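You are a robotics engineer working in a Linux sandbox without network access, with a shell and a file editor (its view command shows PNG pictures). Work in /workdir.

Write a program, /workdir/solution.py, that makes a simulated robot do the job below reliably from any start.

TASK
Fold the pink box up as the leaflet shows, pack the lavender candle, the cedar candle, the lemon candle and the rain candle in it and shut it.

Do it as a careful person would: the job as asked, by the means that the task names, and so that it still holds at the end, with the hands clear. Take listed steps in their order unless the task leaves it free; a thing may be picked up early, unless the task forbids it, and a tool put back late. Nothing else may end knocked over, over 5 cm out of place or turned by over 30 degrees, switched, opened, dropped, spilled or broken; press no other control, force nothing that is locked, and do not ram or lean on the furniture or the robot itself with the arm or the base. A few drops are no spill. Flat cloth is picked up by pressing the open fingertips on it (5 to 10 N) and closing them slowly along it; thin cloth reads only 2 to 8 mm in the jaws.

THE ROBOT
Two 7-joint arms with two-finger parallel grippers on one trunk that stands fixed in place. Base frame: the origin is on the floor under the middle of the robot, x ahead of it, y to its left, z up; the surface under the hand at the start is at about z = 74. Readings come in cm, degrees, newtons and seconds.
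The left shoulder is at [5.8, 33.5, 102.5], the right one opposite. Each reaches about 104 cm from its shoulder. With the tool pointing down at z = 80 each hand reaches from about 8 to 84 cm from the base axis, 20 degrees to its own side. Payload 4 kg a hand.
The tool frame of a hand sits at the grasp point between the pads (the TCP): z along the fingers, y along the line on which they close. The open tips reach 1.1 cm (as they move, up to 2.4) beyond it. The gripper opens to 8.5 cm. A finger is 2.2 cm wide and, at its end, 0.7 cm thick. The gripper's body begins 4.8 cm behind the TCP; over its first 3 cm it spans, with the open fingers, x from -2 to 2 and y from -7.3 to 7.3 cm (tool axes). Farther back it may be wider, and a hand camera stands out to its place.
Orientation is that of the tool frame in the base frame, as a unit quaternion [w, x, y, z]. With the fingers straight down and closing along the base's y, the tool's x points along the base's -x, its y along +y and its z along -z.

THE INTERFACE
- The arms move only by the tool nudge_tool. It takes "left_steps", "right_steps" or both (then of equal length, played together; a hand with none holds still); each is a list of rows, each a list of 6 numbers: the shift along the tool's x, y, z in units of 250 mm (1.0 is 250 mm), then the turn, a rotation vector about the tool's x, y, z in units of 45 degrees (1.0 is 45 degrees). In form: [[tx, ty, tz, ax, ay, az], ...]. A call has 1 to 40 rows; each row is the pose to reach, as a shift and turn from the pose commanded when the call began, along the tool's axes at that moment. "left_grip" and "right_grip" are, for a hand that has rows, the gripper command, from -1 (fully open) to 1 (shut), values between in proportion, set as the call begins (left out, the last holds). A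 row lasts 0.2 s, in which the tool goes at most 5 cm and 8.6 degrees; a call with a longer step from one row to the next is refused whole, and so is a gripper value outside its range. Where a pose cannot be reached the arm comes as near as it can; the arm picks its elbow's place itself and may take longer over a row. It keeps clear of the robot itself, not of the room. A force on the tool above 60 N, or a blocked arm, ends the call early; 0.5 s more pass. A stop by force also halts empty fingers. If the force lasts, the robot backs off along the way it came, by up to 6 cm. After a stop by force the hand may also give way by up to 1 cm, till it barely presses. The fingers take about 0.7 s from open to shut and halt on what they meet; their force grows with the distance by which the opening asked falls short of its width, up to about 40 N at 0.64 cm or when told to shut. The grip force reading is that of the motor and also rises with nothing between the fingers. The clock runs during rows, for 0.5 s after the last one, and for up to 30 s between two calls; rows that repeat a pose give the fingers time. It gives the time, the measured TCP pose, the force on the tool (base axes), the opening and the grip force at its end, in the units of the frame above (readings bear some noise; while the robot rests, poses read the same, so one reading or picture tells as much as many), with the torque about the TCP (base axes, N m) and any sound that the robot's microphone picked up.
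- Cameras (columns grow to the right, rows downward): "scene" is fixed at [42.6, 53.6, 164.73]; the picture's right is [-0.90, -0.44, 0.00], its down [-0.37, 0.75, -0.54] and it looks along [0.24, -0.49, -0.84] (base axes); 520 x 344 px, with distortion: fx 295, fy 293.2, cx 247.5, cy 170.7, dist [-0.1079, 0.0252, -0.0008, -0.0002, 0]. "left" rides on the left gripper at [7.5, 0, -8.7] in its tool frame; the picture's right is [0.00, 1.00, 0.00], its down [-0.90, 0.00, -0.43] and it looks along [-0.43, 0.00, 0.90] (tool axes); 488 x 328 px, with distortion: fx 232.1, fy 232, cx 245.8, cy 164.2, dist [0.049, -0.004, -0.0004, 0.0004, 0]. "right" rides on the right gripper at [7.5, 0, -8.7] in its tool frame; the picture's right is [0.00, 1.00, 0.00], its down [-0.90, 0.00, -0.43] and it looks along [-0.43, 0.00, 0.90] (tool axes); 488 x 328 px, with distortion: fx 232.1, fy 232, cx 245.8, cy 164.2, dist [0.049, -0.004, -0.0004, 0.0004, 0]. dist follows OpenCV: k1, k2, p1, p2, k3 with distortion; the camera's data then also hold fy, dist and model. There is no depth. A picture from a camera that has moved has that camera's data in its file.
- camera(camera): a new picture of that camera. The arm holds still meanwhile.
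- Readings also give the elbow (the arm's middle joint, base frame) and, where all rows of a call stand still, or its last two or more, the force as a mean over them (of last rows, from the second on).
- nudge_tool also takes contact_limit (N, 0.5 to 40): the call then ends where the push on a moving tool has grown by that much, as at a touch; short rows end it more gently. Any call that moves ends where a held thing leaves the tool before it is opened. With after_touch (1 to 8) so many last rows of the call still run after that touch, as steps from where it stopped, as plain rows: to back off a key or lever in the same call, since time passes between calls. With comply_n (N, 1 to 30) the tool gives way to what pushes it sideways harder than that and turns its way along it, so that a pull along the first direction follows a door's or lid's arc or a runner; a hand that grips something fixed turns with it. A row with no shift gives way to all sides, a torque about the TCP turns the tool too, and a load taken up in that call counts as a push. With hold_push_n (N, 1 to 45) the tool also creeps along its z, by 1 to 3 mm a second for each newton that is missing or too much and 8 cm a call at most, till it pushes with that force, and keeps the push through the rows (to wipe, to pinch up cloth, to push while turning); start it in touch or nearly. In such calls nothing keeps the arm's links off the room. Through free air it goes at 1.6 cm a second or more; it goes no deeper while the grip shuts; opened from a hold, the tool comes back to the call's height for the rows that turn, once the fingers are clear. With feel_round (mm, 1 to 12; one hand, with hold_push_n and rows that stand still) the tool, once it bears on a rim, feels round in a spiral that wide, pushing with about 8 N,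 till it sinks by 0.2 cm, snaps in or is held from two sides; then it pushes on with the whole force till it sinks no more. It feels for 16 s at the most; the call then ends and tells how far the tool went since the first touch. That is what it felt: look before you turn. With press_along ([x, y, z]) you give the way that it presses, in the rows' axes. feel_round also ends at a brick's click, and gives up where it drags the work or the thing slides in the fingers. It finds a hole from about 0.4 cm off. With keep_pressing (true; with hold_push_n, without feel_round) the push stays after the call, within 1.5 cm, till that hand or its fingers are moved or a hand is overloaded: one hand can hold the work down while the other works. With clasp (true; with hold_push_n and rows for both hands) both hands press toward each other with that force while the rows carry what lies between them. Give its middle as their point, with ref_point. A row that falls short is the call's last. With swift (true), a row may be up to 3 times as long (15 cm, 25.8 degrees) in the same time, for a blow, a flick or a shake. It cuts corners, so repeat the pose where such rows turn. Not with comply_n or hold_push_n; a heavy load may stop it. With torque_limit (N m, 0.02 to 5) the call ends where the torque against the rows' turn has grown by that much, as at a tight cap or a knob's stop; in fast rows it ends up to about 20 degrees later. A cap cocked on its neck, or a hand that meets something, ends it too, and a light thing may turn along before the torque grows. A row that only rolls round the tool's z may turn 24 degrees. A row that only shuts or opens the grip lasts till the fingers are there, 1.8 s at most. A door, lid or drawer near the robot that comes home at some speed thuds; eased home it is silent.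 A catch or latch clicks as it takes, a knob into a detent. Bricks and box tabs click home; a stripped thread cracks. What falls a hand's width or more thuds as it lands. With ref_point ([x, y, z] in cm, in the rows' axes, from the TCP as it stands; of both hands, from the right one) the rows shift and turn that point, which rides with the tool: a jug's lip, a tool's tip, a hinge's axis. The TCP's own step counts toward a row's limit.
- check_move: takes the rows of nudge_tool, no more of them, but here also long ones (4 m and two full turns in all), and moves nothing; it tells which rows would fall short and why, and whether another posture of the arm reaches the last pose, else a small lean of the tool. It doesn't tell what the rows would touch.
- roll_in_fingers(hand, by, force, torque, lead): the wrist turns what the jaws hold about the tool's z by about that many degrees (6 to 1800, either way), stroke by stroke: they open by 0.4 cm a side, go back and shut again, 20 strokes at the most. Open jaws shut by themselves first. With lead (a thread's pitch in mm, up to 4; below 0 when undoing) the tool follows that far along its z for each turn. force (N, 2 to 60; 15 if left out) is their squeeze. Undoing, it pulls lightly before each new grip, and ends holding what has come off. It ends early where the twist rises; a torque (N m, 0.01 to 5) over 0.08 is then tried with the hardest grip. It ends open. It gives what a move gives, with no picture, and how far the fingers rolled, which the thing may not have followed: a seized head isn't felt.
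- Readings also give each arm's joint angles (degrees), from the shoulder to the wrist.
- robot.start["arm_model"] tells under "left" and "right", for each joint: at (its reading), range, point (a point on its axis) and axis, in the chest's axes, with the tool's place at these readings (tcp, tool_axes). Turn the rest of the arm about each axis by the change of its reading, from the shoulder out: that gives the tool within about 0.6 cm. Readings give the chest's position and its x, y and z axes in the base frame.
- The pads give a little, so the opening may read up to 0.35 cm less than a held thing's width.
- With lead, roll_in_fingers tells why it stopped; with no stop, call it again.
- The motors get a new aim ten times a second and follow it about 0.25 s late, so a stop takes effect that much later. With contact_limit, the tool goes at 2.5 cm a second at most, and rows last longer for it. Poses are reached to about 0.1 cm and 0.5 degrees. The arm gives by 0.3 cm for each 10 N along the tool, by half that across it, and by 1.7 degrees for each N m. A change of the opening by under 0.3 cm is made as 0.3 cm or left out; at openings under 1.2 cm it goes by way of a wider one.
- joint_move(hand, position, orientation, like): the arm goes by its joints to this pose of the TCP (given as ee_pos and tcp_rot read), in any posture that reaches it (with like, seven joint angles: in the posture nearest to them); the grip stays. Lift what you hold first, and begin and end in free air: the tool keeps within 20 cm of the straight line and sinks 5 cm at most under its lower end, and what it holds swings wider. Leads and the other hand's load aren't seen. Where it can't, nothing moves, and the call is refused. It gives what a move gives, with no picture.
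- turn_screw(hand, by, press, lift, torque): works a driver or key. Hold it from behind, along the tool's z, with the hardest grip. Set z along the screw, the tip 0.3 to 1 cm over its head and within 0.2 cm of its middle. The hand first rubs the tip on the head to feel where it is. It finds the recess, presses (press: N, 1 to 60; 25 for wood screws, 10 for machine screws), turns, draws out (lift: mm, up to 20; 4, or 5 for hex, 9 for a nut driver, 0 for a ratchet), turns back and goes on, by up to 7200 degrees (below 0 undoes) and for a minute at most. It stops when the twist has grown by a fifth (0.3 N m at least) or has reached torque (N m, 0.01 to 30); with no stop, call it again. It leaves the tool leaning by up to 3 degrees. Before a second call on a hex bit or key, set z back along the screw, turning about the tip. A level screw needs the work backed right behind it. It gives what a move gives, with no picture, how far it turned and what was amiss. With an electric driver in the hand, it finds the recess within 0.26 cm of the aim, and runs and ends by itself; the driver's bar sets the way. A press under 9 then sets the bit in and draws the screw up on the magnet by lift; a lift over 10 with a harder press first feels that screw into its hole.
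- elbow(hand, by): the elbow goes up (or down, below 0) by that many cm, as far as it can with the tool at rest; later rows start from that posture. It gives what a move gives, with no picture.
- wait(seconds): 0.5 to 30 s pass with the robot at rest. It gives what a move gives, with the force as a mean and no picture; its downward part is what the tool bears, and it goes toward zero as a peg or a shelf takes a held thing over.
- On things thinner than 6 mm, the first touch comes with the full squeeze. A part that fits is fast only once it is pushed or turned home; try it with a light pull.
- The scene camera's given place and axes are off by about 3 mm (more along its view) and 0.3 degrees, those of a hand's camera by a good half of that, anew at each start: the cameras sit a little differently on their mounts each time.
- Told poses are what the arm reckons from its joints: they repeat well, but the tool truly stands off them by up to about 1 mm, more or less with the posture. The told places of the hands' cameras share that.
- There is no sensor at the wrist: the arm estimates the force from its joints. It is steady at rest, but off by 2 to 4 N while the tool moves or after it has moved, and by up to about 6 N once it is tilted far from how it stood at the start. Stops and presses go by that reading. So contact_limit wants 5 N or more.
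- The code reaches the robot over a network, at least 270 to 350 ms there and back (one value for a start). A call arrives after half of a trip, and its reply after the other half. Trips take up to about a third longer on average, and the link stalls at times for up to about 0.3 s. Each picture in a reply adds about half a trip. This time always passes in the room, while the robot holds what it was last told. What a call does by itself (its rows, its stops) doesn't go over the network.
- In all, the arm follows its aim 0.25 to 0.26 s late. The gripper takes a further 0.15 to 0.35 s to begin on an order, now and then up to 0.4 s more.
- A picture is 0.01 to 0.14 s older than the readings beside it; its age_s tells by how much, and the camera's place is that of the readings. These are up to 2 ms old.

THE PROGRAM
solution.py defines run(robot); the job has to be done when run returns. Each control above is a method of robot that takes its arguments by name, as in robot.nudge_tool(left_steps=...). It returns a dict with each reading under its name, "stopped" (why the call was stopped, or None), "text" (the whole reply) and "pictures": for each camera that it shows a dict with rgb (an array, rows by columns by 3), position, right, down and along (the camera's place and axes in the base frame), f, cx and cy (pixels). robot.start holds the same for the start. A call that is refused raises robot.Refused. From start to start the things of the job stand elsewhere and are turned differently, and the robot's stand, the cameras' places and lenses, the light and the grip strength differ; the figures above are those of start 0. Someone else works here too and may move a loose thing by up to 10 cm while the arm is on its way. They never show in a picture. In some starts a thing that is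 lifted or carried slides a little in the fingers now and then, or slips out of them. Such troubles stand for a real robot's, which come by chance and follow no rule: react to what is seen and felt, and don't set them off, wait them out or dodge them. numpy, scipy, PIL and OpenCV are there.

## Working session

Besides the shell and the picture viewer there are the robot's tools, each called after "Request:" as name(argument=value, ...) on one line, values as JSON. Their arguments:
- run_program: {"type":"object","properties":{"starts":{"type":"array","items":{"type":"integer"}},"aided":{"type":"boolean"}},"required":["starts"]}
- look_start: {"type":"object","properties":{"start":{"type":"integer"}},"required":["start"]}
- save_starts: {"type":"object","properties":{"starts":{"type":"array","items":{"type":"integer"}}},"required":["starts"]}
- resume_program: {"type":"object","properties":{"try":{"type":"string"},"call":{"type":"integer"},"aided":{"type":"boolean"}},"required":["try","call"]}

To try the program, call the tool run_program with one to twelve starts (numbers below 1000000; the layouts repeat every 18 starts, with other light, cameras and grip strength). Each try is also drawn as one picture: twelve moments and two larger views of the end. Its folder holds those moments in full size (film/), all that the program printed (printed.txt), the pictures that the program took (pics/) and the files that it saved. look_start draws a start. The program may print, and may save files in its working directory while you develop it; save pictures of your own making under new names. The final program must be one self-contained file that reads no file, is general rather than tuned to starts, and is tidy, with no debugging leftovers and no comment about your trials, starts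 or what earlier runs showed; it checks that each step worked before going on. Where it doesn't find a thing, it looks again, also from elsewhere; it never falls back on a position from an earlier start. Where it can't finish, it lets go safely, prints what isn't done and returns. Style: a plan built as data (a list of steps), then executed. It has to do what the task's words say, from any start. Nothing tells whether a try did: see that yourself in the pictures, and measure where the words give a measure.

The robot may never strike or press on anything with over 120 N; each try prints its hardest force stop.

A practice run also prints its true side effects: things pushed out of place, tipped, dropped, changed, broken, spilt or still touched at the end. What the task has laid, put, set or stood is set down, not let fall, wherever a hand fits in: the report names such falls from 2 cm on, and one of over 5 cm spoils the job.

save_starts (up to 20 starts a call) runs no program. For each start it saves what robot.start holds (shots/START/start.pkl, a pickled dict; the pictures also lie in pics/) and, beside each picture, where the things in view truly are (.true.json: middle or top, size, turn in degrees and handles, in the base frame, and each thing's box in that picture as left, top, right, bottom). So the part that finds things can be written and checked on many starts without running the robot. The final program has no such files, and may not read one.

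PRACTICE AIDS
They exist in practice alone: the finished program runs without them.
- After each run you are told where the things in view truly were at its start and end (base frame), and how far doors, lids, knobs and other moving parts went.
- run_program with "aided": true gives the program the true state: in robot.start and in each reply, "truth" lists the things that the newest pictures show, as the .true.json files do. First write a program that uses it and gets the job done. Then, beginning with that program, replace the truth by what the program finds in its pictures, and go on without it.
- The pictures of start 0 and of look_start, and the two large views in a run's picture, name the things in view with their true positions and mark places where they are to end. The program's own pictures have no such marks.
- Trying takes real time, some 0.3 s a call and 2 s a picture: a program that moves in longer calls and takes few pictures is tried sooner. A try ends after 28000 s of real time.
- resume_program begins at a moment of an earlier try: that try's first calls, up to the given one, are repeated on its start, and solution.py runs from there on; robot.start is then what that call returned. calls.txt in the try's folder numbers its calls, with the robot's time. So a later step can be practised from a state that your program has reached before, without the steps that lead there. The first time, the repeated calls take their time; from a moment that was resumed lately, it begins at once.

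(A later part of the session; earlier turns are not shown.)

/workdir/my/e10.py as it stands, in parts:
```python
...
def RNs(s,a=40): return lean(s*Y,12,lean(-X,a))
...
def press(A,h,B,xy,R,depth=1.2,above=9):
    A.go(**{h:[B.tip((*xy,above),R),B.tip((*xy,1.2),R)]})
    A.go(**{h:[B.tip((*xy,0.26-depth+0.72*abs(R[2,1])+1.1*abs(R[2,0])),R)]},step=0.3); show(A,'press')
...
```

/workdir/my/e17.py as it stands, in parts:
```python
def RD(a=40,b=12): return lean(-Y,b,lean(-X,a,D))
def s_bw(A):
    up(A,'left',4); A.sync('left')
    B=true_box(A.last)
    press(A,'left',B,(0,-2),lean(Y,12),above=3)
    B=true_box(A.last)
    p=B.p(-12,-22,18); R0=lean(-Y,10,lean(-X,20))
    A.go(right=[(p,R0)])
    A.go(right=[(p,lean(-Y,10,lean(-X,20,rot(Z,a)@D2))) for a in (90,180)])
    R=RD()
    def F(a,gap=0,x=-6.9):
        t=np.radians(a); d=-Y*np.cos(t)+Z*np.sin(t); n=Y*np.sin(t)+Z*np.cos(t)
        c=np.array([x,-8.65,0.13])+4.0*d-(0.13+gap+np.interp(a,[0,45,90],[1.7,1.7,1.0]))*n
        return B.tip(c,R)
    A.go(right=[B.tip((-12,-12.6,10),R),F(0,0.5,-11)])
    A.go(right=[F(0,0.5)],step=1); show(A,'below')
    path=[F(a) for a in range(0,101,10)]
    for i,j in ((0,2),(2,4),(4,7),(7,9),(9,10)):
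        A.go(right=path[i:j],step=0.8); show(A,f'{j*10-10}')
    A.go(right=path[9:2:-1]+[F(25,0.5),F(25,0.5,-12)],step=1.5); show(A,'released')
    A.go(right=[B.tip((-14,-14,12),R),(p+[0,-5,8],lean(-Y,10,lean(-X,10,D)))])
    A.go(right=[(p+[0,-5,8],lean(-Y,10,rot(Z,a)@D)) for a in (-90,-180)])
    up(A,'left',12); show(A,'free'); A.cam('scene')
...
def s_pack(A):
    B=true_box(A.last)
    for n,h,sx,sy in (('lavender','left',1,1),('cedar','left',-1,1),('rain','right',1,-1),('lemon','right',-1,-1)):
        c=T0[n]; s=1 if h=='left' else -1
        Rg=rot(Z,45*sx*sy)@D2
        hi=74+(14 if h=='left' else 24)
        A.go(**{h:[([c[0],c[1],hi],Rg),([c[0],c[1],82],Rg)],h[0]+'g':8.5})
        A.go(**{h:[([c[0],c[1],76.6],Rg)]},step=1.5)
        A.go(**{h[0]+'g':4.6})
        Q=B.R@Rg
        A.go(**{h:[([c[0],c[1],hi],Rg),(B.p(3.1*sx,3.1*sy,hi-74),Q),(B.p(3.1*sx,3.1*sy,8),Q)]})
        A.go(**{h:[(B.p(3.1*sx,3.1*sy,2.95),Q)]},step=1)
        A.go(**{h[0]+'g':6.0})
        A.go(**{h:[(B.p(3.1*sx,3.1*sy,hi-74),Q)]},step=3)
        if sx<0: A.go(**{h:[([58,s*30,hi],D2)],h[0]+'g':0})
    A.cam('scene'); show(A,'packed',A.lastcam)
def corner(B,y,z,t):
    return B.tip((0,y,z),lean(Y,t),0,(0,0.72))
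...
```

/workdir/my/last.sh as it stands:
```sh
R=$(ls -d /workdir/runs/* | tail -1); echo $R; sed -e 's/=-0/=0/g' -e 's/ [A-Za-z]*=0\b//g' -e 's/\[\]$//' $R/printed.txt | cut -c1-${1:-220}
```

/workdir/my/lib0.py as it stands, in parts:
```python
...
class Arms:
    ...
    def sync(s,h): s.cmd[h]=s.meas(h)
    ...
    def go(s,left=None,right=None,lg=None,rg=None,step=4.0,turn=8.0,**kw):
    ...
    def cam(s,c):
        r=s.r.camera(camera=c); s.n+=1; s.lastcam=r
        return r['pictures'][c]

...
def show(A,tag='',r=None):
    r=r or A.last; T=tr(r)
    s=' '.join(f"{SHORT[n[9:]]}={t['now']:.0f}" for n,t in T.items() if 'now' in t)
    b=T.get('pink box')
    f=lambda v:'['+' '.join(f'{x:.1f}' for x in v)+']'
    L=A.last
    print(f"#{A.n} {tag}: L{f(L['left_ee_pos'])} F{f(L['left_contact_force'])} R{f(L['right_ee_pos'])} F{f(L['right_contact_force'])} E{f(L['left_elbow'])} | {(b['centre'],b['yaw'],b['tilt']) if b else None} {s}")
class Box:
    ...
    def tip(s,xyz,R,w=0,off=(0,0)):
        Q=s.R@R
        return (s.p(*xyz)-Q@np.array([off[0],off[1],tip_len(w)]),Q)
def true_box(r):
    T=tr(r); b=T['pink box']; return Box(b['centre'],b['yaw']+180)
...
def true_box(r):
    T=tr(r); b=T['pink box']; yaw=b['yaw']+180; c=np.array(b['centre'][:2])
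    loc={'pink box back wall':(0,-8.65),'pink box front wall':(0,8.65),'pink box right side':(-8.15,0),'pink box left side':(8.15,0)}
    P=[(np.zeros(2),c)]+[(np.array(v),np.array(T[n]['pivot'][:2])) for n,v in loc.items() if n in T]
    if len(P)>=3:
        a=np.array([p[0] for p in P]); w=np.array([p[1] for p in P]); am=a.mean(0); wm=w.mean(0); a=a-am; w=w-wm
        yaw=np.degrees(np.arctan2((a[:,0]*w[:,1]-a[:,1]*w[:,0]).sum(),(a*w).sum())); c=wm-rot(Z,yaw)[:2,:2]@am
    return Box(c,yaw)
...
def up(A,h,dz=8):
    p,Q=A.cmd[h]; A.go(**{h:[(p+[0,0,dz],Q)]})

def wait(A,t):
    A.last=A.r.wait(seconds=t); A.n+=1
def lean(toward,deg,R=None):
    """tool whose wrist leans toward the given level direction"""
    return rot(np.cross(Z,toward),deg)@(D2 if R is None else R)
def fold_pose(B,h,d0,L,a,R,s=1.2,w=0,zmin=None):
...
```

```bash
cd /workdir; cat > my/e18.py <<'EOF'
def s_shut2(A):
    B=Box([62.65,6.71],-0.5)
    RL=lean(Y,45)
    C=lambda y,z: B.tip((0,y,z),RL,0,(0,0.72))
    print('tool y',RL[:,1])
    A.go(left=[C(13,12),C(11,4.4)]); A.go(left=[C(8.9,4.4)],step=0.7); show(A,'block'); print(A.last['left_joint angles'])
    def P(beta,t,back=0,s=1.2):
        b=np.radians(beta); d=-Y*np.cos(b)+Z*np.sin(b); n=Y*np.sin(b)+Z*np.cos(b)
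        c=np.array([0,-8.65,0.13])+(5.15-s)*d-0.13*n-back*Y
        return B.tip(c,lean(-Y,t),8.5,(0,4.25))
    A.go(right=[B.tip((0,-38,20),lean(-Y,40),8.5),B.tip((0,-36,10),lean(-Y,70),8.5),P(45,70,22)],rg=8.5); show(A,'behind')
    A.go(right=[P(45,70,0)],step=1.5); show(A,f'in')
    A.go(right=[P(70,70),P(88,62),P(89,50),P(89,42)],step=0.7,turn=3); show(A,f't 42')
    A.go(right=[P(89,33)],step=0.7,turn=3); show(A,f't 33')
    A.go(left=[C(12,4.4),C(12,8.5)],step=1); show(A,'left off')
    A.go(right=[P(89,25.5)],step=0.7,turn=3); show(A,f't 25')
    def F(th,phi,r):
        t=np.radians(th); a=np.radians(th-phi)
        p=np.array([-8.65,5.28])+16.3*np.array([np.cos(t),np.sin(t)])+r*np.array([np.cos(a),np.sin(a)])+0.13*np.array([-np.sin(a),np.cos(a)])
        return C(*p)
    A.go(left=[C(12,11),F(22,45,3.3)],step=1); show(A,'at flap')
    A.go(left=[F(22,a,3.3) for a in (60,75,90,100,106)],step=0.6); show(A,'flap in'); A.cam('left')
    A.go(left=[F(18,106,3.2)],right=[P(89,22.5)],step=0.4,turn=1); show(A,'18')
    A.go(left=[F(14.5,106,2.6)],right=[P(89,20)],step=0.4,turn=1); show(A,'14')
    A.go(left=[F(11,104,1.7)],right=[P(89,17.5)],step=0.4,turn=1); show(A,'11')
    A.go(left=[C(10.5,7),C(12,10)],step=1); show(A,'left off')
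    for t in (14,11,8,6):
        A.go(right=[P(89,t)],step=0.7,turn=2); show(A,f't {t}')
    p,R=A.cmd['right']
    A.go(right=[(p+B.R@[0,-1,0.5],R)],step=0.5); show(A,'off')
    A.go(right=[(p+B.R@[0,-2,8],R)],step=0.5); show(A,'off')
    wait(A,10); show(A,'later'); A.cam('scene'); A.cam('right'); A.cam('left')
STAGES=[s_shut2]
EOF
cat my/lib0.py my/e10.py my/e18.py > solution.py; python3 -c "
exec(open('my/lib0.py').read()); print(lean(Y,45), lean(-Y,45))"
```

```text
[[ 1.00000000e+00 -1.22464680e-16  0.00000000e+00]
 [-8.65956056e-17 -7.07106781e-01 -7.07106781e-01]
 [ 8.65956056e-17  7.07106781e-01 -7.07106781e-01]] [[ 1.00000000e+00 -1.22464680e-16  0.00000000e+00]
 [-8.65956056e-17 -7.07106781e-01  7.07106781e-01]
 [-8.65956056e-17 -7.07106781e-01 -7.07106781e-01]]
```

Request:
resume_program(try="028_start0", call=322, aided=true)

```text
start 0: the program ran to its end; ended at 772 s after 25 calls; force stops 0; side effects: sampler lid is still touched; picture: runs/029_start0/film.png
truly, at the start (base frame, cm): pink box middle [66.9, 6.4, 74.1], turned -179.0 degrees; lavender candle middle [66.6, 41.9, 75.7], turned 0.0 degrees; pink box inside top [66.9, 6.3, 74.3], turned -179.0 degrees; cedar candle middle [58.1, 38.6, 75.7], turned -152.0 degrees; lemon candle middle [62.7, -34.8, 75.7], turned -153.0 degrees; rain candle middle [74.3, -32.1, 75.7], turned 71.0 degrees; pink box right lid wing middle [57.5, -15.9, 74.1], turned to 0.0 degrees (shut 90.0, open 0.0); pink box right front ear middle [56.1, 17.6, 74.1], turned to -0.0 degrees (shut 90.0, open 0.0); pink box right back ear middle [56.3, -4.8, 74.1], turned to 0.0 degrees (shut 90.0, open 0.0); pink box lid middle [67.2, -15.5, 74.1], turned to 0.0 degrees (shut 90.0, open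 0.0); pink box lid flap middle [67.3, -25.7, 74.1], turned to 0.0 degrees (shut 90.0, open 0.0); pink box inner wall middle [66.7, 23.4, 74.1], turned to -0.0 degrees (shut 90.0, open 0.0); pink box back wall middle [67.0, -4.8, 74.1], turned to -0.0 degrees (shut 90.0, open 0.0); pink box wall top middle [66.8, 20.6, 74.1], turned to -0.0 degrees (shut 90.0, open 0.0); pink box front wall middle [66.8, 17.7, 74.1], turned to -0.0 degrees (shut 90.0, open 0.0); pink box right side middle [56.2, 6.3, 74.1], turned to -0.0 degrees (shut 90.0, open 0.0)
truly, at the end (base frame, cm): pink box middle [62.5, 17.1, 74.1], turned 179.0 degrees; pink box inside top [62.5, 16.9, 74.3], turned 179.0 degrees; cedar candle middle [58.1, 38.6, 75.7], turned -152.0 degrees; lemon candle middle [58.7, 13.1, 76.0], turned -152.0 degrees; rain candle middle [65.4, 13.4, 76.0], turned 70.0 degrees; pink box lid middle [62.3, 7.0, 87.1], turned to 20.7 degrees (shut 90.0, open 0.0); pink box wall top middle [62.6, 25.5, 79.2], turned to 93.5 degrees (shut 90.0, open 0.0); pink box inner wall middle [62.6, 25.1, 76.7], turned to 85.7 degrees (shut 90.0, open 0.0); pink box front wall middle [62.6, 25.8, 76.7], turned to 89.5 degrees (shut 90.0, open 0.0); pink box left front ear middle [67.8, 25.4, 76.7], turned to 89.6 degrees (shut 90.0, open 0.0); pink box left lid wing middle [70.2, 8.9, 87.4], turned to 85.9 degrees (shut 90.0, open 0.0); pink box left side middle [70.6, 17.0, 76.7], turned to 89.7 degrees (shut 90.0, open 0.0); pink box right lid wing middle [54.3, 9.0, 87.4], turned to 79.4 degrees (shut 90.0, open 0.0); pink box lid flap middle [62.4, 8.9, 96.5], turned to 52.1 degrees (shut 90.0, open 0.0); pink box right side middle [54.3, 17.2, 76.7], turned to 89.6 degrees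 (shut 90.0, open 0.0); pink box back wall middle [62.3, 7.6, 76.6], turned to 70.7 degrees (shut 90.0, open 0.0)
truly, parts that move: pink box right lid wing turns from 90 (shut) to 0 (open) degrees: 0 at the start, 0 to 82.1 on the way, 79.4 at the end; pink box right front ear turns from 90 (shut) to 0 (open) degrees: -0 at the start, -0 to 90 on the way, 89.6 at the end; pink box right back ear turns from 90 (shut) to 0 (open) degrees: 0 at the start, 0 to 99.8 on the way, 89.4 at the end; pink box lid turns from 90 (shut) to 0 (open) degrees: 0 at the start, -2 to 40.6 on the way, 20.7 at the end; pink box lid flap turns from 90 (shut) to 0 (open) degrees: 0 at the start, 0 to 52.8 on the way, 52.1 at the end; pink box inner wall turns from 90 (shut) to 0 (open) degrees: -0 at the start, -0 to 85.7 on the way, 85.7 at the end; pink box back wall turns from 90 (shut) to 0 (open) degrees: -0 at the start, -0 to 90.9 on the way, 70.7 at the end; pink box wall top turns from 90 (shut) to 0 (open) degrees: -0 at the start, -0 to 94.4 on the way, 93.5 at the end
 F[-0.3 -0.9 -0.2] E[37.9 57.0 116.0] | ([62.5, 17.0, 74.1], 179.0, 0) BW=72 nBE=89 WT=94 fBE=90 LID=17 IW=86 FW=90 fS=90 fFE=90 nS=90
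#10 flap in: L[62.9 15.9 83.3] F[-1.8 4.5 -0.6] R[62.2 1.4 78.8] F[-0.3 -0.9 -0.2] E[39.2 55.8 114.8] | ([62.5, 17.0, 74.1], 179.0, 0) BW=72 nBE=89 fBE=90 LID=18 fS=90 WT=94 nS=90 fW=86 IW=86 FW=90
#12 18: L[62.9 16.1 82.4] F[-3.0 3.2 -0.8] R[62.6 1.4 80.8] F[-0.3 -0.6 -0.4] E[39.3 56.0 114.2] | ([62.5, 17.0, 74.1], 179.0, 0) BW=73 LID=18 fS=90 WT=94 fBE=90 nBE=89 nS=90 IW=86 FW=90 fW=86
#13 14: L[62.9 16.2 82.0] F[-1.7 3.7 0.3] R[62.7 1.4 80.6] F[-0.2 -0.1 -0.4] E[39.3 56.0 114.0] | ([62.5, 17.0, 74.1], 179.0, 0) BW=73 LID=19 fS=90 WT=94 fBE=90 nBE=89 nS=90 IW=86 FW=90 fW=86
#14 11: L[62.9 16.4 81.9] F[-1.8 2.7 -1.2] R[62.6 1.6 80.5] F[-0.3 -0.9 0.1] E[39.3 56.1 113.9] | ([62.5, 17.0, 74.1], 179.0, 0) BW=75 LID=20 fS=90 WT=94 fBE=90 nBE=89 IW=86 nS=90 FW=90 fW=86
#15 left off: L[62.9 21.1 85.3] F[-1.6 2.5 -3.2] R[62.6 1.6 80.5] F[-0.5 -1.0 0.0] E[37.0 58.4 115.4] | ([62.5, 17.0, 74.1], 179.0, 0) BW=75 WT=94 LID=20 IW=86 fBE=90 FW=90 nBE=89 nFE=90 fS=90 nS=90
#16 t 14: L[62.9 21.0 85.2] F[-1.6 2.5 -3.2] R[62.7 1.7 80.2] F[-0.5 -0.4 0.1] E[37.0 58.4 115.4] | ([62.5, 17.0, 74.1], 179.0, 0) BW=77 WT=94 fBE=90 IW=86 LID=21 nBE=89 FW=90 nFE=90 fS=90 nS=90
#17 t 11: L[62.9 21.0 85.2] F[-1.6 2.5 -3.2] R[62.7 1.8 80.0] F[-0.8 -0.1 -0.4] E[37.0 58.4 115.4] | ([62.5, 17.0, 74.1], 179.0, 0) BW=79 WT=94 fBE=90 IW=86 nBE=89 FW=90 LID=21 nFE=90 fS=90 nS=90
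#18 t 8: L[62.9 21.1 85.2] F[-1.5 2.5 -3.2] R[62.7 1.9 79.8] F[-1.1 -0.1 0.3] E[37.0 58.4 115.4] | ([62.5, 17.0, 74.1], 179.0, 0) BW=81 WT=94 fBE=90 nBE=89 IW=86 FW=90 LID=21 nFE=90 fS=90 fW=86
#19 t 6: L[62.9 21.0 85.2] F[-1.5 2.6 -3.2] R[62.7 1.9 79.7] F[-0.3 -0.7 -1.1] E[37.0 58.4 115.4] | ([62.5, 17.1, 74.1], 179.0, 0) BW=82 WT=94 fBE=90 nBE=89 IW=86 FW=90 LID=21 nFE=90 fW=86 fS=90
#20 off: L[62.9 21.0 85.2] F[-1.5 2.5 -3.2] R[62.7 0.9 80.2] F[-0.1 -0.8 -0.9] E[37.0 58.4 115.4] | ([62.5, 17.1, 74.1], 179.0, 0) WT=94 BW=77 IW=86 FW=90 fBE=90 LID=21 nBE=89 nFE=90 fS=90 nS=90
#21 off: L[62.9 21.1 85.2] F[-1.5 2.4 -3.1] R[62.6 -0.0 87.7] F[1.4 1.6 -1.3] E[37.0 58.4 115.4] | ([62.5, 17.1, 74.1], 179.0, 0) LID=21 WT=94 IW=86 FW=90 nFE=90 fW=86 fS=90 nW=79 FLAP=52 nS=90
#22 later: L[62.9 21.0 85.2] F[-1.6 2.5 -3.0] R[62.6 -0.0 87.7] F[1.1 1.4 -1.1] E[37.0 58.4 115.4] | ([62.5, 17.1, 74.1], 179.0, 0) LID=21 WT=94 IW=86 FW=90 nFE=90 fW=86 fS=90 nW=79 FLAP=52 nS=90
== end of s_shut2 call 25
```

```bash
cd /workdir; sh my/last.sh | head -14
```

```text
/workdir/runs/029_start0
tool y [-1.22464680e-16 -7.07106781e-01  7.07106781e-01]
#2 block: L[62.9 17.9 79.7] F[-1.5 3.8 -2.7] R[57.8 -29.1 97.1] F[0.0 1.1 -0.1] E[39.1 57.1 112.3] | ([62.2, 6.9, 74.1], 180.0, 0) WT=94 FW=90 IW=85 fFE=90 nFE=90 fS=90 FLAP=53 nS=90 fBE=90 nBE=89
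[-34.8, 77.3, -64.1, 76.6, 21.5, 50.9, -8.9]
#3 behind: L[62.9 17.9 79.7] F[-1.9 4.2 -2.1] R[62.3 -26.3 81.1] F[-0.6 -1.5 1.3] E[39.1 57.1 112.3] | ([62.2, 6.9, 74.1], 180.0, 0) WT=94 FW=90 IW=85 fFE=90 FLAP=53 nFE=90 LID=-2 fS=90 nS=90 fW=86
#4 in: L[62.9 17.9 79.7] F[-2.2 3.1 -2.7] R[62.5 -4.4 81.1] F[-1.3 -2.8 -0.1] E[39.1 57.1 112.3] | ([62.3, 7.0, 74.1], -179.0, 0) WT=94 FW=90 IW=85 BW=90 fFE=90 LID=-1 nFE=90 fBE=90 nBE=90 fW=86
off right 1.06 1.5 [-11.3, 65.8, -48.6, 76.3, 1.1, 37.9, -11.0]
#5 t 42: L[62.9 18.1 79.7] F[-1.7 5.9 -2.3] R[62.8 -0.0 82.8] F[-2.6 -8.9 14.5] E[39.0 57.1 112.4] | ([62.4, 7.4, 74.1], -180.0, 0) WT=94 FW=90 IW=85 LID=41 fFE=90 BW=91 nFE=90 fBE=92 nBE=92 fW=86
off right 2.15 2.7 [-4.4, 61.0, -42.0, 73.1, 2.9, 41.9, -17.6]
#6 t 33: L[63.0 18.2 79.7] F[-0.8 7.0 -2.9] R[63.0 0.6 83.4] F[-8.2 -13.2 28.7] E[39.0 57.2 112.4] | ([62.5, 7.5, 74.1], -180.0, 0) WT=94 FW=90 IW=85 LID=40 fFE=90 BW=91 nFE=90 fBE=98 nBE=98 fW=86
#7 left off: L[62.9 21.0 83.8] F[-1.3 3.5 -3.4] R[63.2 0.6 83.1] F[-2.8 -8.6 24.1] E[37.3 58.5 114.5] | ([62.7, 8.3, 74.1], -179.0, 0) LID=40 WT=94 BW=91 fBE=100 FW=90 nBE=100 IW=86 fFE=90 fW=86 nFE=90
off right 2.23 2.5 [7.0, 61.2, -31.3, 68.2, 7.3, 46.4, -26.9]
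#8 t 25: L[62.9 21.0 83.8] F[-1.9 4.0 -2.7] R[62.2 1.4 78.7] F[-0.1 -1.0 -0.1] E[37.3 58.5 114.5] | ([62.5, 17.0, 74.1], 179.0, 0) WT=94 BW=72 IW=86 FW=90 nBE=90 fBE=90 fFE=90 nFE=90 LID=17 fS=90
#9 at flap: L[62.9 18.5 85.5] F[-0.9 5.5 -2.1] R[62.1 1.4 78.8] F[-0.3 -0.9 -0.2] E[37.9 57.0 116.0] | ([62.5, 17.0, 74.1], 179.0, 0) BW=72 nBE=89 WT=94 fBE=90 LID=17 IW=86 FW=90 fS=90 fFE=90 nS=90
```

```bash
cd /workdir; python3 - <<'EOF'
import re
e16=open('my/e16.py').read(); e17=open('my/e17.py').read(); e18=open('my/e18.py').read()
e16=e16[:e16.index('def s_bw')]
e17=e17[:e17.index('def corner')].replace("hi=74+(14 if h=='left' else 24)","hi=74+(14 if h=='left' else 20)")
e17=e17.replace("(B.p(3.1*sx,3.1*sy,hi-74),Q),(B.p(3.1*sx,3.1*sy,8),Q)","(B.p(3.1*sx,3.1*sy-(0 if h=='left' else 6),hi-74),Q),(B.p(3.1*sx,3.1*sy,11),Q),(B.p(3.1*sx,3.1*sy,8),Q)")
e17=e17.replace("A.go(**{h:[(B.p(3.1*sx,3.1*sy,hi-74),Q)]},step=3)","A.go(**{h:[(B.p(3.1*sx,3.1*sy,11),Q),(B.p(3.1*sx,3.1*sy-(0 if h=='left' else 6),hi-74),Q)]},step=3)")
e18=e18.replace("B=Box([62.65,6.71],-0.5)","B=true_box(A.lastcam)").replace("STAGES=[s_shut2]","")
new='''
def s_nw2(A):
    up(A,'left',6); A.sync('left'); A.sync('right')
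    B=true_box(A.last)
    A.go(right=[B.tip((8,-27,12),lean(-Y,30))])
    A.go(left=[B.tip((-2,-19,12),lean(Y,25)),B.tip((-12,-20,12),RNs(1,20))])
    press(A,'right',B,(2.5,-27),lean(-Y,30))
    B=true_box(A.last)
    path=[fold_pose(B,(-7.75,-22,0.13),-X,4.25,a,RNs(1,40-max(0,a-80)*0.45)) for a in list(range(60,171,10))]
    A.go(left=[B.tip((-12,-22,5),RNs(1))]+path[:9],step=0.7); show(A,'140')
    for i in range(9,len(path)):
        A.go(left=[path[i]],step=0.4); show(A,f'{i*10+60}')
    A.go(left=path[:0:-1]+[B.tip((-13,-22,5),RNs(1)),B.tip((-13,-20,12),RNs(1,20))],step=1.5); show(A,'released')
    up(A,'right',9)
def s_fw2(A):
    B=true_box(A.last)
    RF=lean(-Y,20,lean(X,0))
    A.go(right=[B.tip((12,-25,9),RF)],left=[B.tip((-2,-19,12),lean(Y,25))])
    press(A,'left',B,(-2,-19),lean(Y,25))
    B=true_box(A.last)
    path=[fold_pose(B,(7.75,-24.5,0.13),X,4.25,a,RF,zmin=0.4) for a in list(range(60,171,10))]
    A.go(right=path[:9],step=0.6); show(A,'140')
    for i in range(9,len(path)):
        A.go(right=[path[i]],step=0.4); show(A,f'{i*10+60}')
    A.go(right=path[:0:-1]+[B.tip((12,-25,9),RF)],step=1.5); show(A,'released')
'''
open('my/e19.py','w').write(e16+e17+e18+new+"STAGES=[s_nw2,s_fw2,s_flap,s_be,s_bw,s_back,s_pack,s_shut2]\n")
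EOF
cat my/lib0.py my/e10.py my/e19.py > solution.py; tail -12 runs/021_start0/printed.txt | cut -c1-200; sed -n 250,262p runs/021_start0/calls.txt | cut -c1-150
```

```text
#27 150: L[48.3 -14.4 78.6] F[-2.2 0.8 3.2] R[55.9 -21.1 76.4] F[1.7 -1.3 18.4] E[39.2 18.9 124.1] | ([53.5, 7.2, 74.1], 180.0, 0) nW=152 FLAP=0 LID=-0 fW=23 BW=-0 nBE=78 fBE=81 nS=90 fS=90 nFE=90
#28 released: L[39.3 -12.4 88.1] F[-0.5 2.0 -0.3] R[55.9 -21.1 76.4] F[1.5 -1.5 18.6] E[27.5 18.6 135.7] | ([53.5, 7.2, 74.2], 180.0, 0) FLAP=0 LID=-0 fW=23 nW=82 BW=-0 nBE=78 fBE=81 nS=90 fS=90 nFE=9
== end of s_nw call 29
#32 press: L[51.2 -10.9 76.5] F[-3.7 4.5 14.2] R[67.1 -18.9 84.3] F[-1.5 0.0 -0.3] E[44.3 29.0 119.5] | ([53.4, 7.1, 74.2], 180.0, 0) LID=0 nW=82 BW=-0 nBE=78 fW=23 fBE=81 FLAP=0 nS=90 fS=90 IW=85
#33 beside: L[51.2 -10.9 76.5] F[-3.9 4.8 14.8] R[67.2 -19.0 76.8] F[0.5 -0.5 0.8] E[44.3 29.0 119.5] | ([53.4, 7.1, 74.2], 180.0, 0) LID=0 fW=23 nW=82 BW=-0 nBE=78 fBE=81 FLAP=0 nS=90 fS=90 IW=85
#34 110: L[51.2 -10.9 76.5] F[-4.1 4.1 14.7] R[61.3 -18.5 79.2] F[6.4 0.0 1.1] E[44.3 29.0 119.4] | ([53.5, 7.0, 74.2], 179.0, 0) fW=105 LID=0 nW=82 BW=-0 nBE=78 fBE=81 FLAP=0 nS=90 fS=90 IW=85
#35 120: L[51.2 -10.9 76.5] F[-4.1 3.9 14.4] R[60.8 -18.5 79.1] F[6.5 0.7 -0.3] E[44.3 29.0 119.4] | ([53.5, 7.0, 74.2], 179.0, 0) fW=113 LID=0 nW=82 BW=-0 nBE=78 FLAP=0 fBE=81 nS=90 fS=90 IW=85
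#36 130: L[51.2 -10.9 76.5] F[-4.1 3.9 14.5] R[60.4 -18.4 78.9] F[5.5 -0.4 0.2] E[44.3 29.0 119.4] | ([53.5, 7.0, 74.2], 179.0, 0) fW=124 LID=0 nW=82 BW=-0 nBE=78 FLAP=0 fBE=81 nS=90 fS=90 IW=85
#37 140: L[51.2 -10.9 76.5] F[-4.1 3.8 14.5] R[58.2 -18.4 78.5] F[3.3 -1.6 2.7] E[44.3 29.0 119.4] | ([53.5, 7.0, 74.2], 179.0, 0) fW=154 LID=0 nW=82 BW=-0 FLAP=0 nBE=78 fBE=81 nS=90 fS=90 IW=85
#38 150: L[51.2 -10.9 76.5] F[-4.1 3.7 14.3] R[57.7 -18.3 78.0] F[1.3 -2.1 2.5] E[44.3 29.0 119.4] | ([53.5, 7.0, 74.2], 179.0, 0) fW=161 LID=0 nW=82 BW=-0 FLAP=0 nBE=78 fBE=81 nS=90 fS=90 IW=85
#39 released: L[51.2 -10.9 76.5] F[-3.9 3.5 14.0] R[65.1 -18.8 85.3] F[-0.9 0.5 -0.6] E[44.3 29.0 119.4] | ([53.5, 7.0, 74.2], 179.0, 0) LID=0 nW=82 BW=-0 nBE=78 fW=86 fBE=81 FLAP=0 nS=90 fS=90 IW=85
== end of s_fw call 39
250 531.4 s nudge_tool
251 532.6 s nudge_tool
252 537.0 s nudge_tool
253 538.2 s nudge_tool
254 539.5 s nudge_tool
255 541.5 s nudge_tool
256 542.7 s nudge_tool
257 546.5 s nudge_tool
```

Request:
resume_program(try="021_start0", call=257, aided=true)

```text
start 0: the program ran to its end; ended at 819 s after 110 calls; force stops 0; side effects: none; picture: runs/030_start0/film.png
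truly, at the start (base frame, cm): pink box middle [66.9, 6.4, 74.1], turned -179.0 degrees; lavender candle middle [66.6, 41.9, 75.7], turned 0.0 degrees; pink box inside top [66.9, 6.3, 74.3], turned -179.0 degrees; cedar candle middle [58.1, 38.6, 75.7], turned -152.0 degrees; lemon candle middle [62.7, -34.8, 75.7], turned -153.0 degrees; rain candle middle [74.3, -32.1, 75.7], turned 71.0 degrees; pink box right lid wing middle [57.5, -15.9, 74.1], turned to 0.0 degrees (shut 90.0, open 0.0); pink box right front ear middle [56.1, 17.6, 74.1], turned to -0.0 degrees (shut 90.0, open 0.0); pink box right back ear middle [56.3, -4.8, 74.1], turned to 0.0 degrees (shut 90.0, open 0.0); pink box lid middle [67.2, -15.5, 74.1], turned to 0.0 degrees (shut 90.0, open 0.0); pink box lid flap middle [67.3, -25.7, 74.1], turned to 0.0 degrees (shut 90.0, open 0.0); pink box inner wall middle [66.7, 23.4, 74.1], turned to -0.0 degrees (shut 90.0, open 0.0); pink box back wall middle [67.0, -4.8, 74.1], turned to -0.0 degrees (shut 90.0, open 0.0); pink box wall top middle [66.8, 20.6, 74.1], turned to -0.0 degrees (shut 90.0, open 0.0); pink box front wall middle [66.8, 17.7, 74.1], turned to -0.0 degrees (shut 90.0, open 0.0); pink box right side middle [56.2, 6.3, 74.1], turned to -0.0 degrees (shut 90.0, open 0.0)
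truly, at the end (base frame, cm): pink box middle [62.8, 7.7, 74.1], turned -179.0 degrees; lavender candle middle [66.0, 11.1, 76.0], turned 3.0 degrees; pink box lid flap middle [62.7, 15.0, 81.3], turned to 89.4 degrees (shut 90.0, open 0.0); pink box wall top middle [62.7, 16.0, 79.2], turned to 93.9 degrees (shut 90.0, open 0.0); pink box front wall middle [62.7, 16.4, 76.7], turned to 89.4 degrees (shut 90.0, open 0.0); pink box lid middle [62.8, 6.6, 81.3], turned to 79.3 degrees (shut 90.0, open 0.0); pink box left front ear middle [67.9, 16.1, 76.7], turned to 89.6 degrees (shut 90.0, open 0.0); pink box back wall middle [62.9, -1.2, 76.7], turned to 86.2 degrees (shut 90.0, open 0.0); pink box right lid wing middle [55.2, 7.3, 79.4], turned to 94.9 degrees (shut 90.0, open 0.0); pink box left lid wing middle [70.2, 7.5, 79.5], turned to 97.2 degrees (shut 90.0, open 0.0); pink box left back ear middle [68.2, -0.6, 76.7], turned to 89.4 degrees (shut 90.0, open 0.0); pink box right side middle [54.6, 7.6, 76.7], turned to 89.9 degrees (shut 90.0, open 0.0); pink box left side middle [70.9, 7.8, 76.7], turned to 89.8 degrees (shut 90.0, open 0.0); leaflet middle [95.1, -6.4, 87.3], turned -90.0 degrees
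truly, parts that move: pink box right lid wing turns from 90 (shut) to 0 (open) degrees: 0 at the start, 0 to 171.7 on the way, 94.9 at the end; pink box right front ear turns from 90 (shut) to 0 (open) degrees: -0 at the start, -0 to -0 on the way, -0 at the end; pink box right back ear turns from 90 (shut) to 0 (open) degrees: 0 at the start, 0 to 171.5 on the way, 89.4 at the end; pink box lid turns from 90 (shut) to 0 (open) degrees: 0 at the start, -2.1 to 79.4 on the way, 79.3 at the end; pink box lid flap turns from 90 (shut) to 0 (open) degrees: 0 at the start, 0 to 105.5 on the way, 89.4 at the end; pink box inner wall turns from 90 (shut) to 0 (open) degrees: -0 at the start, -0 to 85.4 on the way, 85.3 at the end; pink box back wall turns from 90 (shut) to 0 (open) degrees: -0 at the start, -0 to 90.5 on the way, 86.2 at the end; pink box wall top turns from 90 (shut) to 0 (open) degrees: -0 at the start, -0 to 94.4 on the way, 93.9 at the end
 BW=87 IW=85 nBE=89 fBE=89 nW=95 fW=97 nS=90 fS=90
#98 11: L[62.6 16.6 81.9] F[-1.4 5.3 1.3] R[62.5 1.8 81.1] F[-4.2 -5.0 9.2] E[39.1 53.9 117.9] | ([62.7, 6.8, 74.1], -180.0, 0) FLAP=93 WT=94 LID=76 FW=90 IW=85 BW=89 nBE=90 fBE=90 nW=95 fW=97 nS=90 fS=90
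#99 left off: L[62.5 21.2 85.2] F[-0.7 2.7 -2.0] R[62.6 1.8 81.1] F[-3.8 -4.1 8.7] E[36.8 55.9 119.7] | ([62.7, 6.9, 74.1], -180.0, 0) LID=76 BW=89 nBE=90 fBE=90 FLAP=93 WT=94 nW=95 fW=97 FW=89 nS=90 IW=85 fS=90
off right 1.11 1.6 [9.6, 61.9, -38.7, 61.4, 24.3, 56.9, -39.8]
#100 t 14: L[62.5 21.1 85.2] F[-1.0 3.0 -2.0] R[62.6 2.1 81.3] F[-3.4 -3.6 13.6] E[36.8 56.0 119.7] | ([62.8, 7.0, 74.1], -180.0, 0) LID=75 BW=90 nBE=90 FLAP=94 fBE=90 WT=94 nW=95 fW=97 FW=89 nS=90 IW=85 fS=90
off right 1.42 1.9 [11.8, 62.0, -37.3, 59.2, 24.9, 59.6, -40.8]
#101 t 11: L[62.5 21.1 85.2] F[-1.0 2.9 -2.0] R[62.6 2.2 81.4] F[-5.5 -3.8 18.9] E[36.8 55.9 119.7] | ([62.8, 7.0, 74.1], -180.0, 0) LID=77 BW=89 FLAP=92 nBE=90 fBE=90 WT=94 nW=95 fW=97 FW=89 nS=90 IW=85 fS=90
   >> 102 ['stopped in row 2 (right hand): the held thing left the tool; the commanded pose is now the measured one']
held-thing stop; going on
off right 1.94 2.2 [14.9, 62.3, -35.1, 56.1, 25.3, 62.8, -41.8]
#103 t 8: L[62.5 21.1 85.2] F[-1.6 2.7 -1.7] R[62.7 2.8 81.6] F[-6.0 1.2 23.3] E[36.8 55.9 119.7] | ([62.7, 7.3, 74.1], -180.0, 0) LID=79 BW=86 FLAP=89 nBE=89 WT=94 fBE=89 nW=95 fW=97 FW=89 IW=85 nS=90 fS=90
   >> 104 ['stopped in row 3 (right hand): the arm was blocked (hand on something outside); the commanded pose is now the ']
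STOPPED stopped in row 3 (right hand): the arm was blocked (hand on something outsi
#104 t 6: L[62.5 21.1 85.2] F[-2.3 3.2 -1.0] R[62.7 3.2 81.7] F[0.9 -2.0 2.9] E[36.8 55.9 119.7] | ([62.8, 7.7, 74.1], -179.0, 0) LID=79 BW=87 FLAP=90 WT=94 nBE=89 fBE=89 nW=95 fW=97 FW=89 IW=85 nS=90 fS=90
#105 off: L[62.5 21.1 85.2] F[-2.1 3.2 -1.2] R[62.7 2.1 82.0] F[1.4 1.2 0.9] E[36.8 55.9 119.7] | ([62.8, 7.7, 74.1], -179.0, 0) LID=79 BW=86 FLAP=89 WT=94 nBE=89 fBE=89 nW=95 fW=97 FW=89 IW=85 nS=90 fS=90
#106 off: L[62.5 21.1 85.2] F[-2.1 3.2 -1.1] R[62.8 1.3 89.5] F[-0.8 -0.1 -0.9] E[36.8 55.9 119.7] | ([62.8, 7.7, 74.1], -179.0, 0) FLAP=89 WT=94 FW=89 LID=79 IW=85 BW=86 nW=95 nBE=89 fW=97 fBE=89 nS=90 fS=90
#107 later: L[62.5 21.1 85.2] F[-2.2 3.1 -1.2] R[62.8 1.3 89.5] F[-0.7 -0.2 -0.9] E[36.8 55.9 119.7] | ([62.8, 7.7, 74.1], -179.0, 0) FLAP=89 WT=94 FW=89 LID=79 IW=85 BW=86 nW=95 nBE=89 fW=97 fBE=89 nS=90 fS=90
== end of s_shut2 call 110
```

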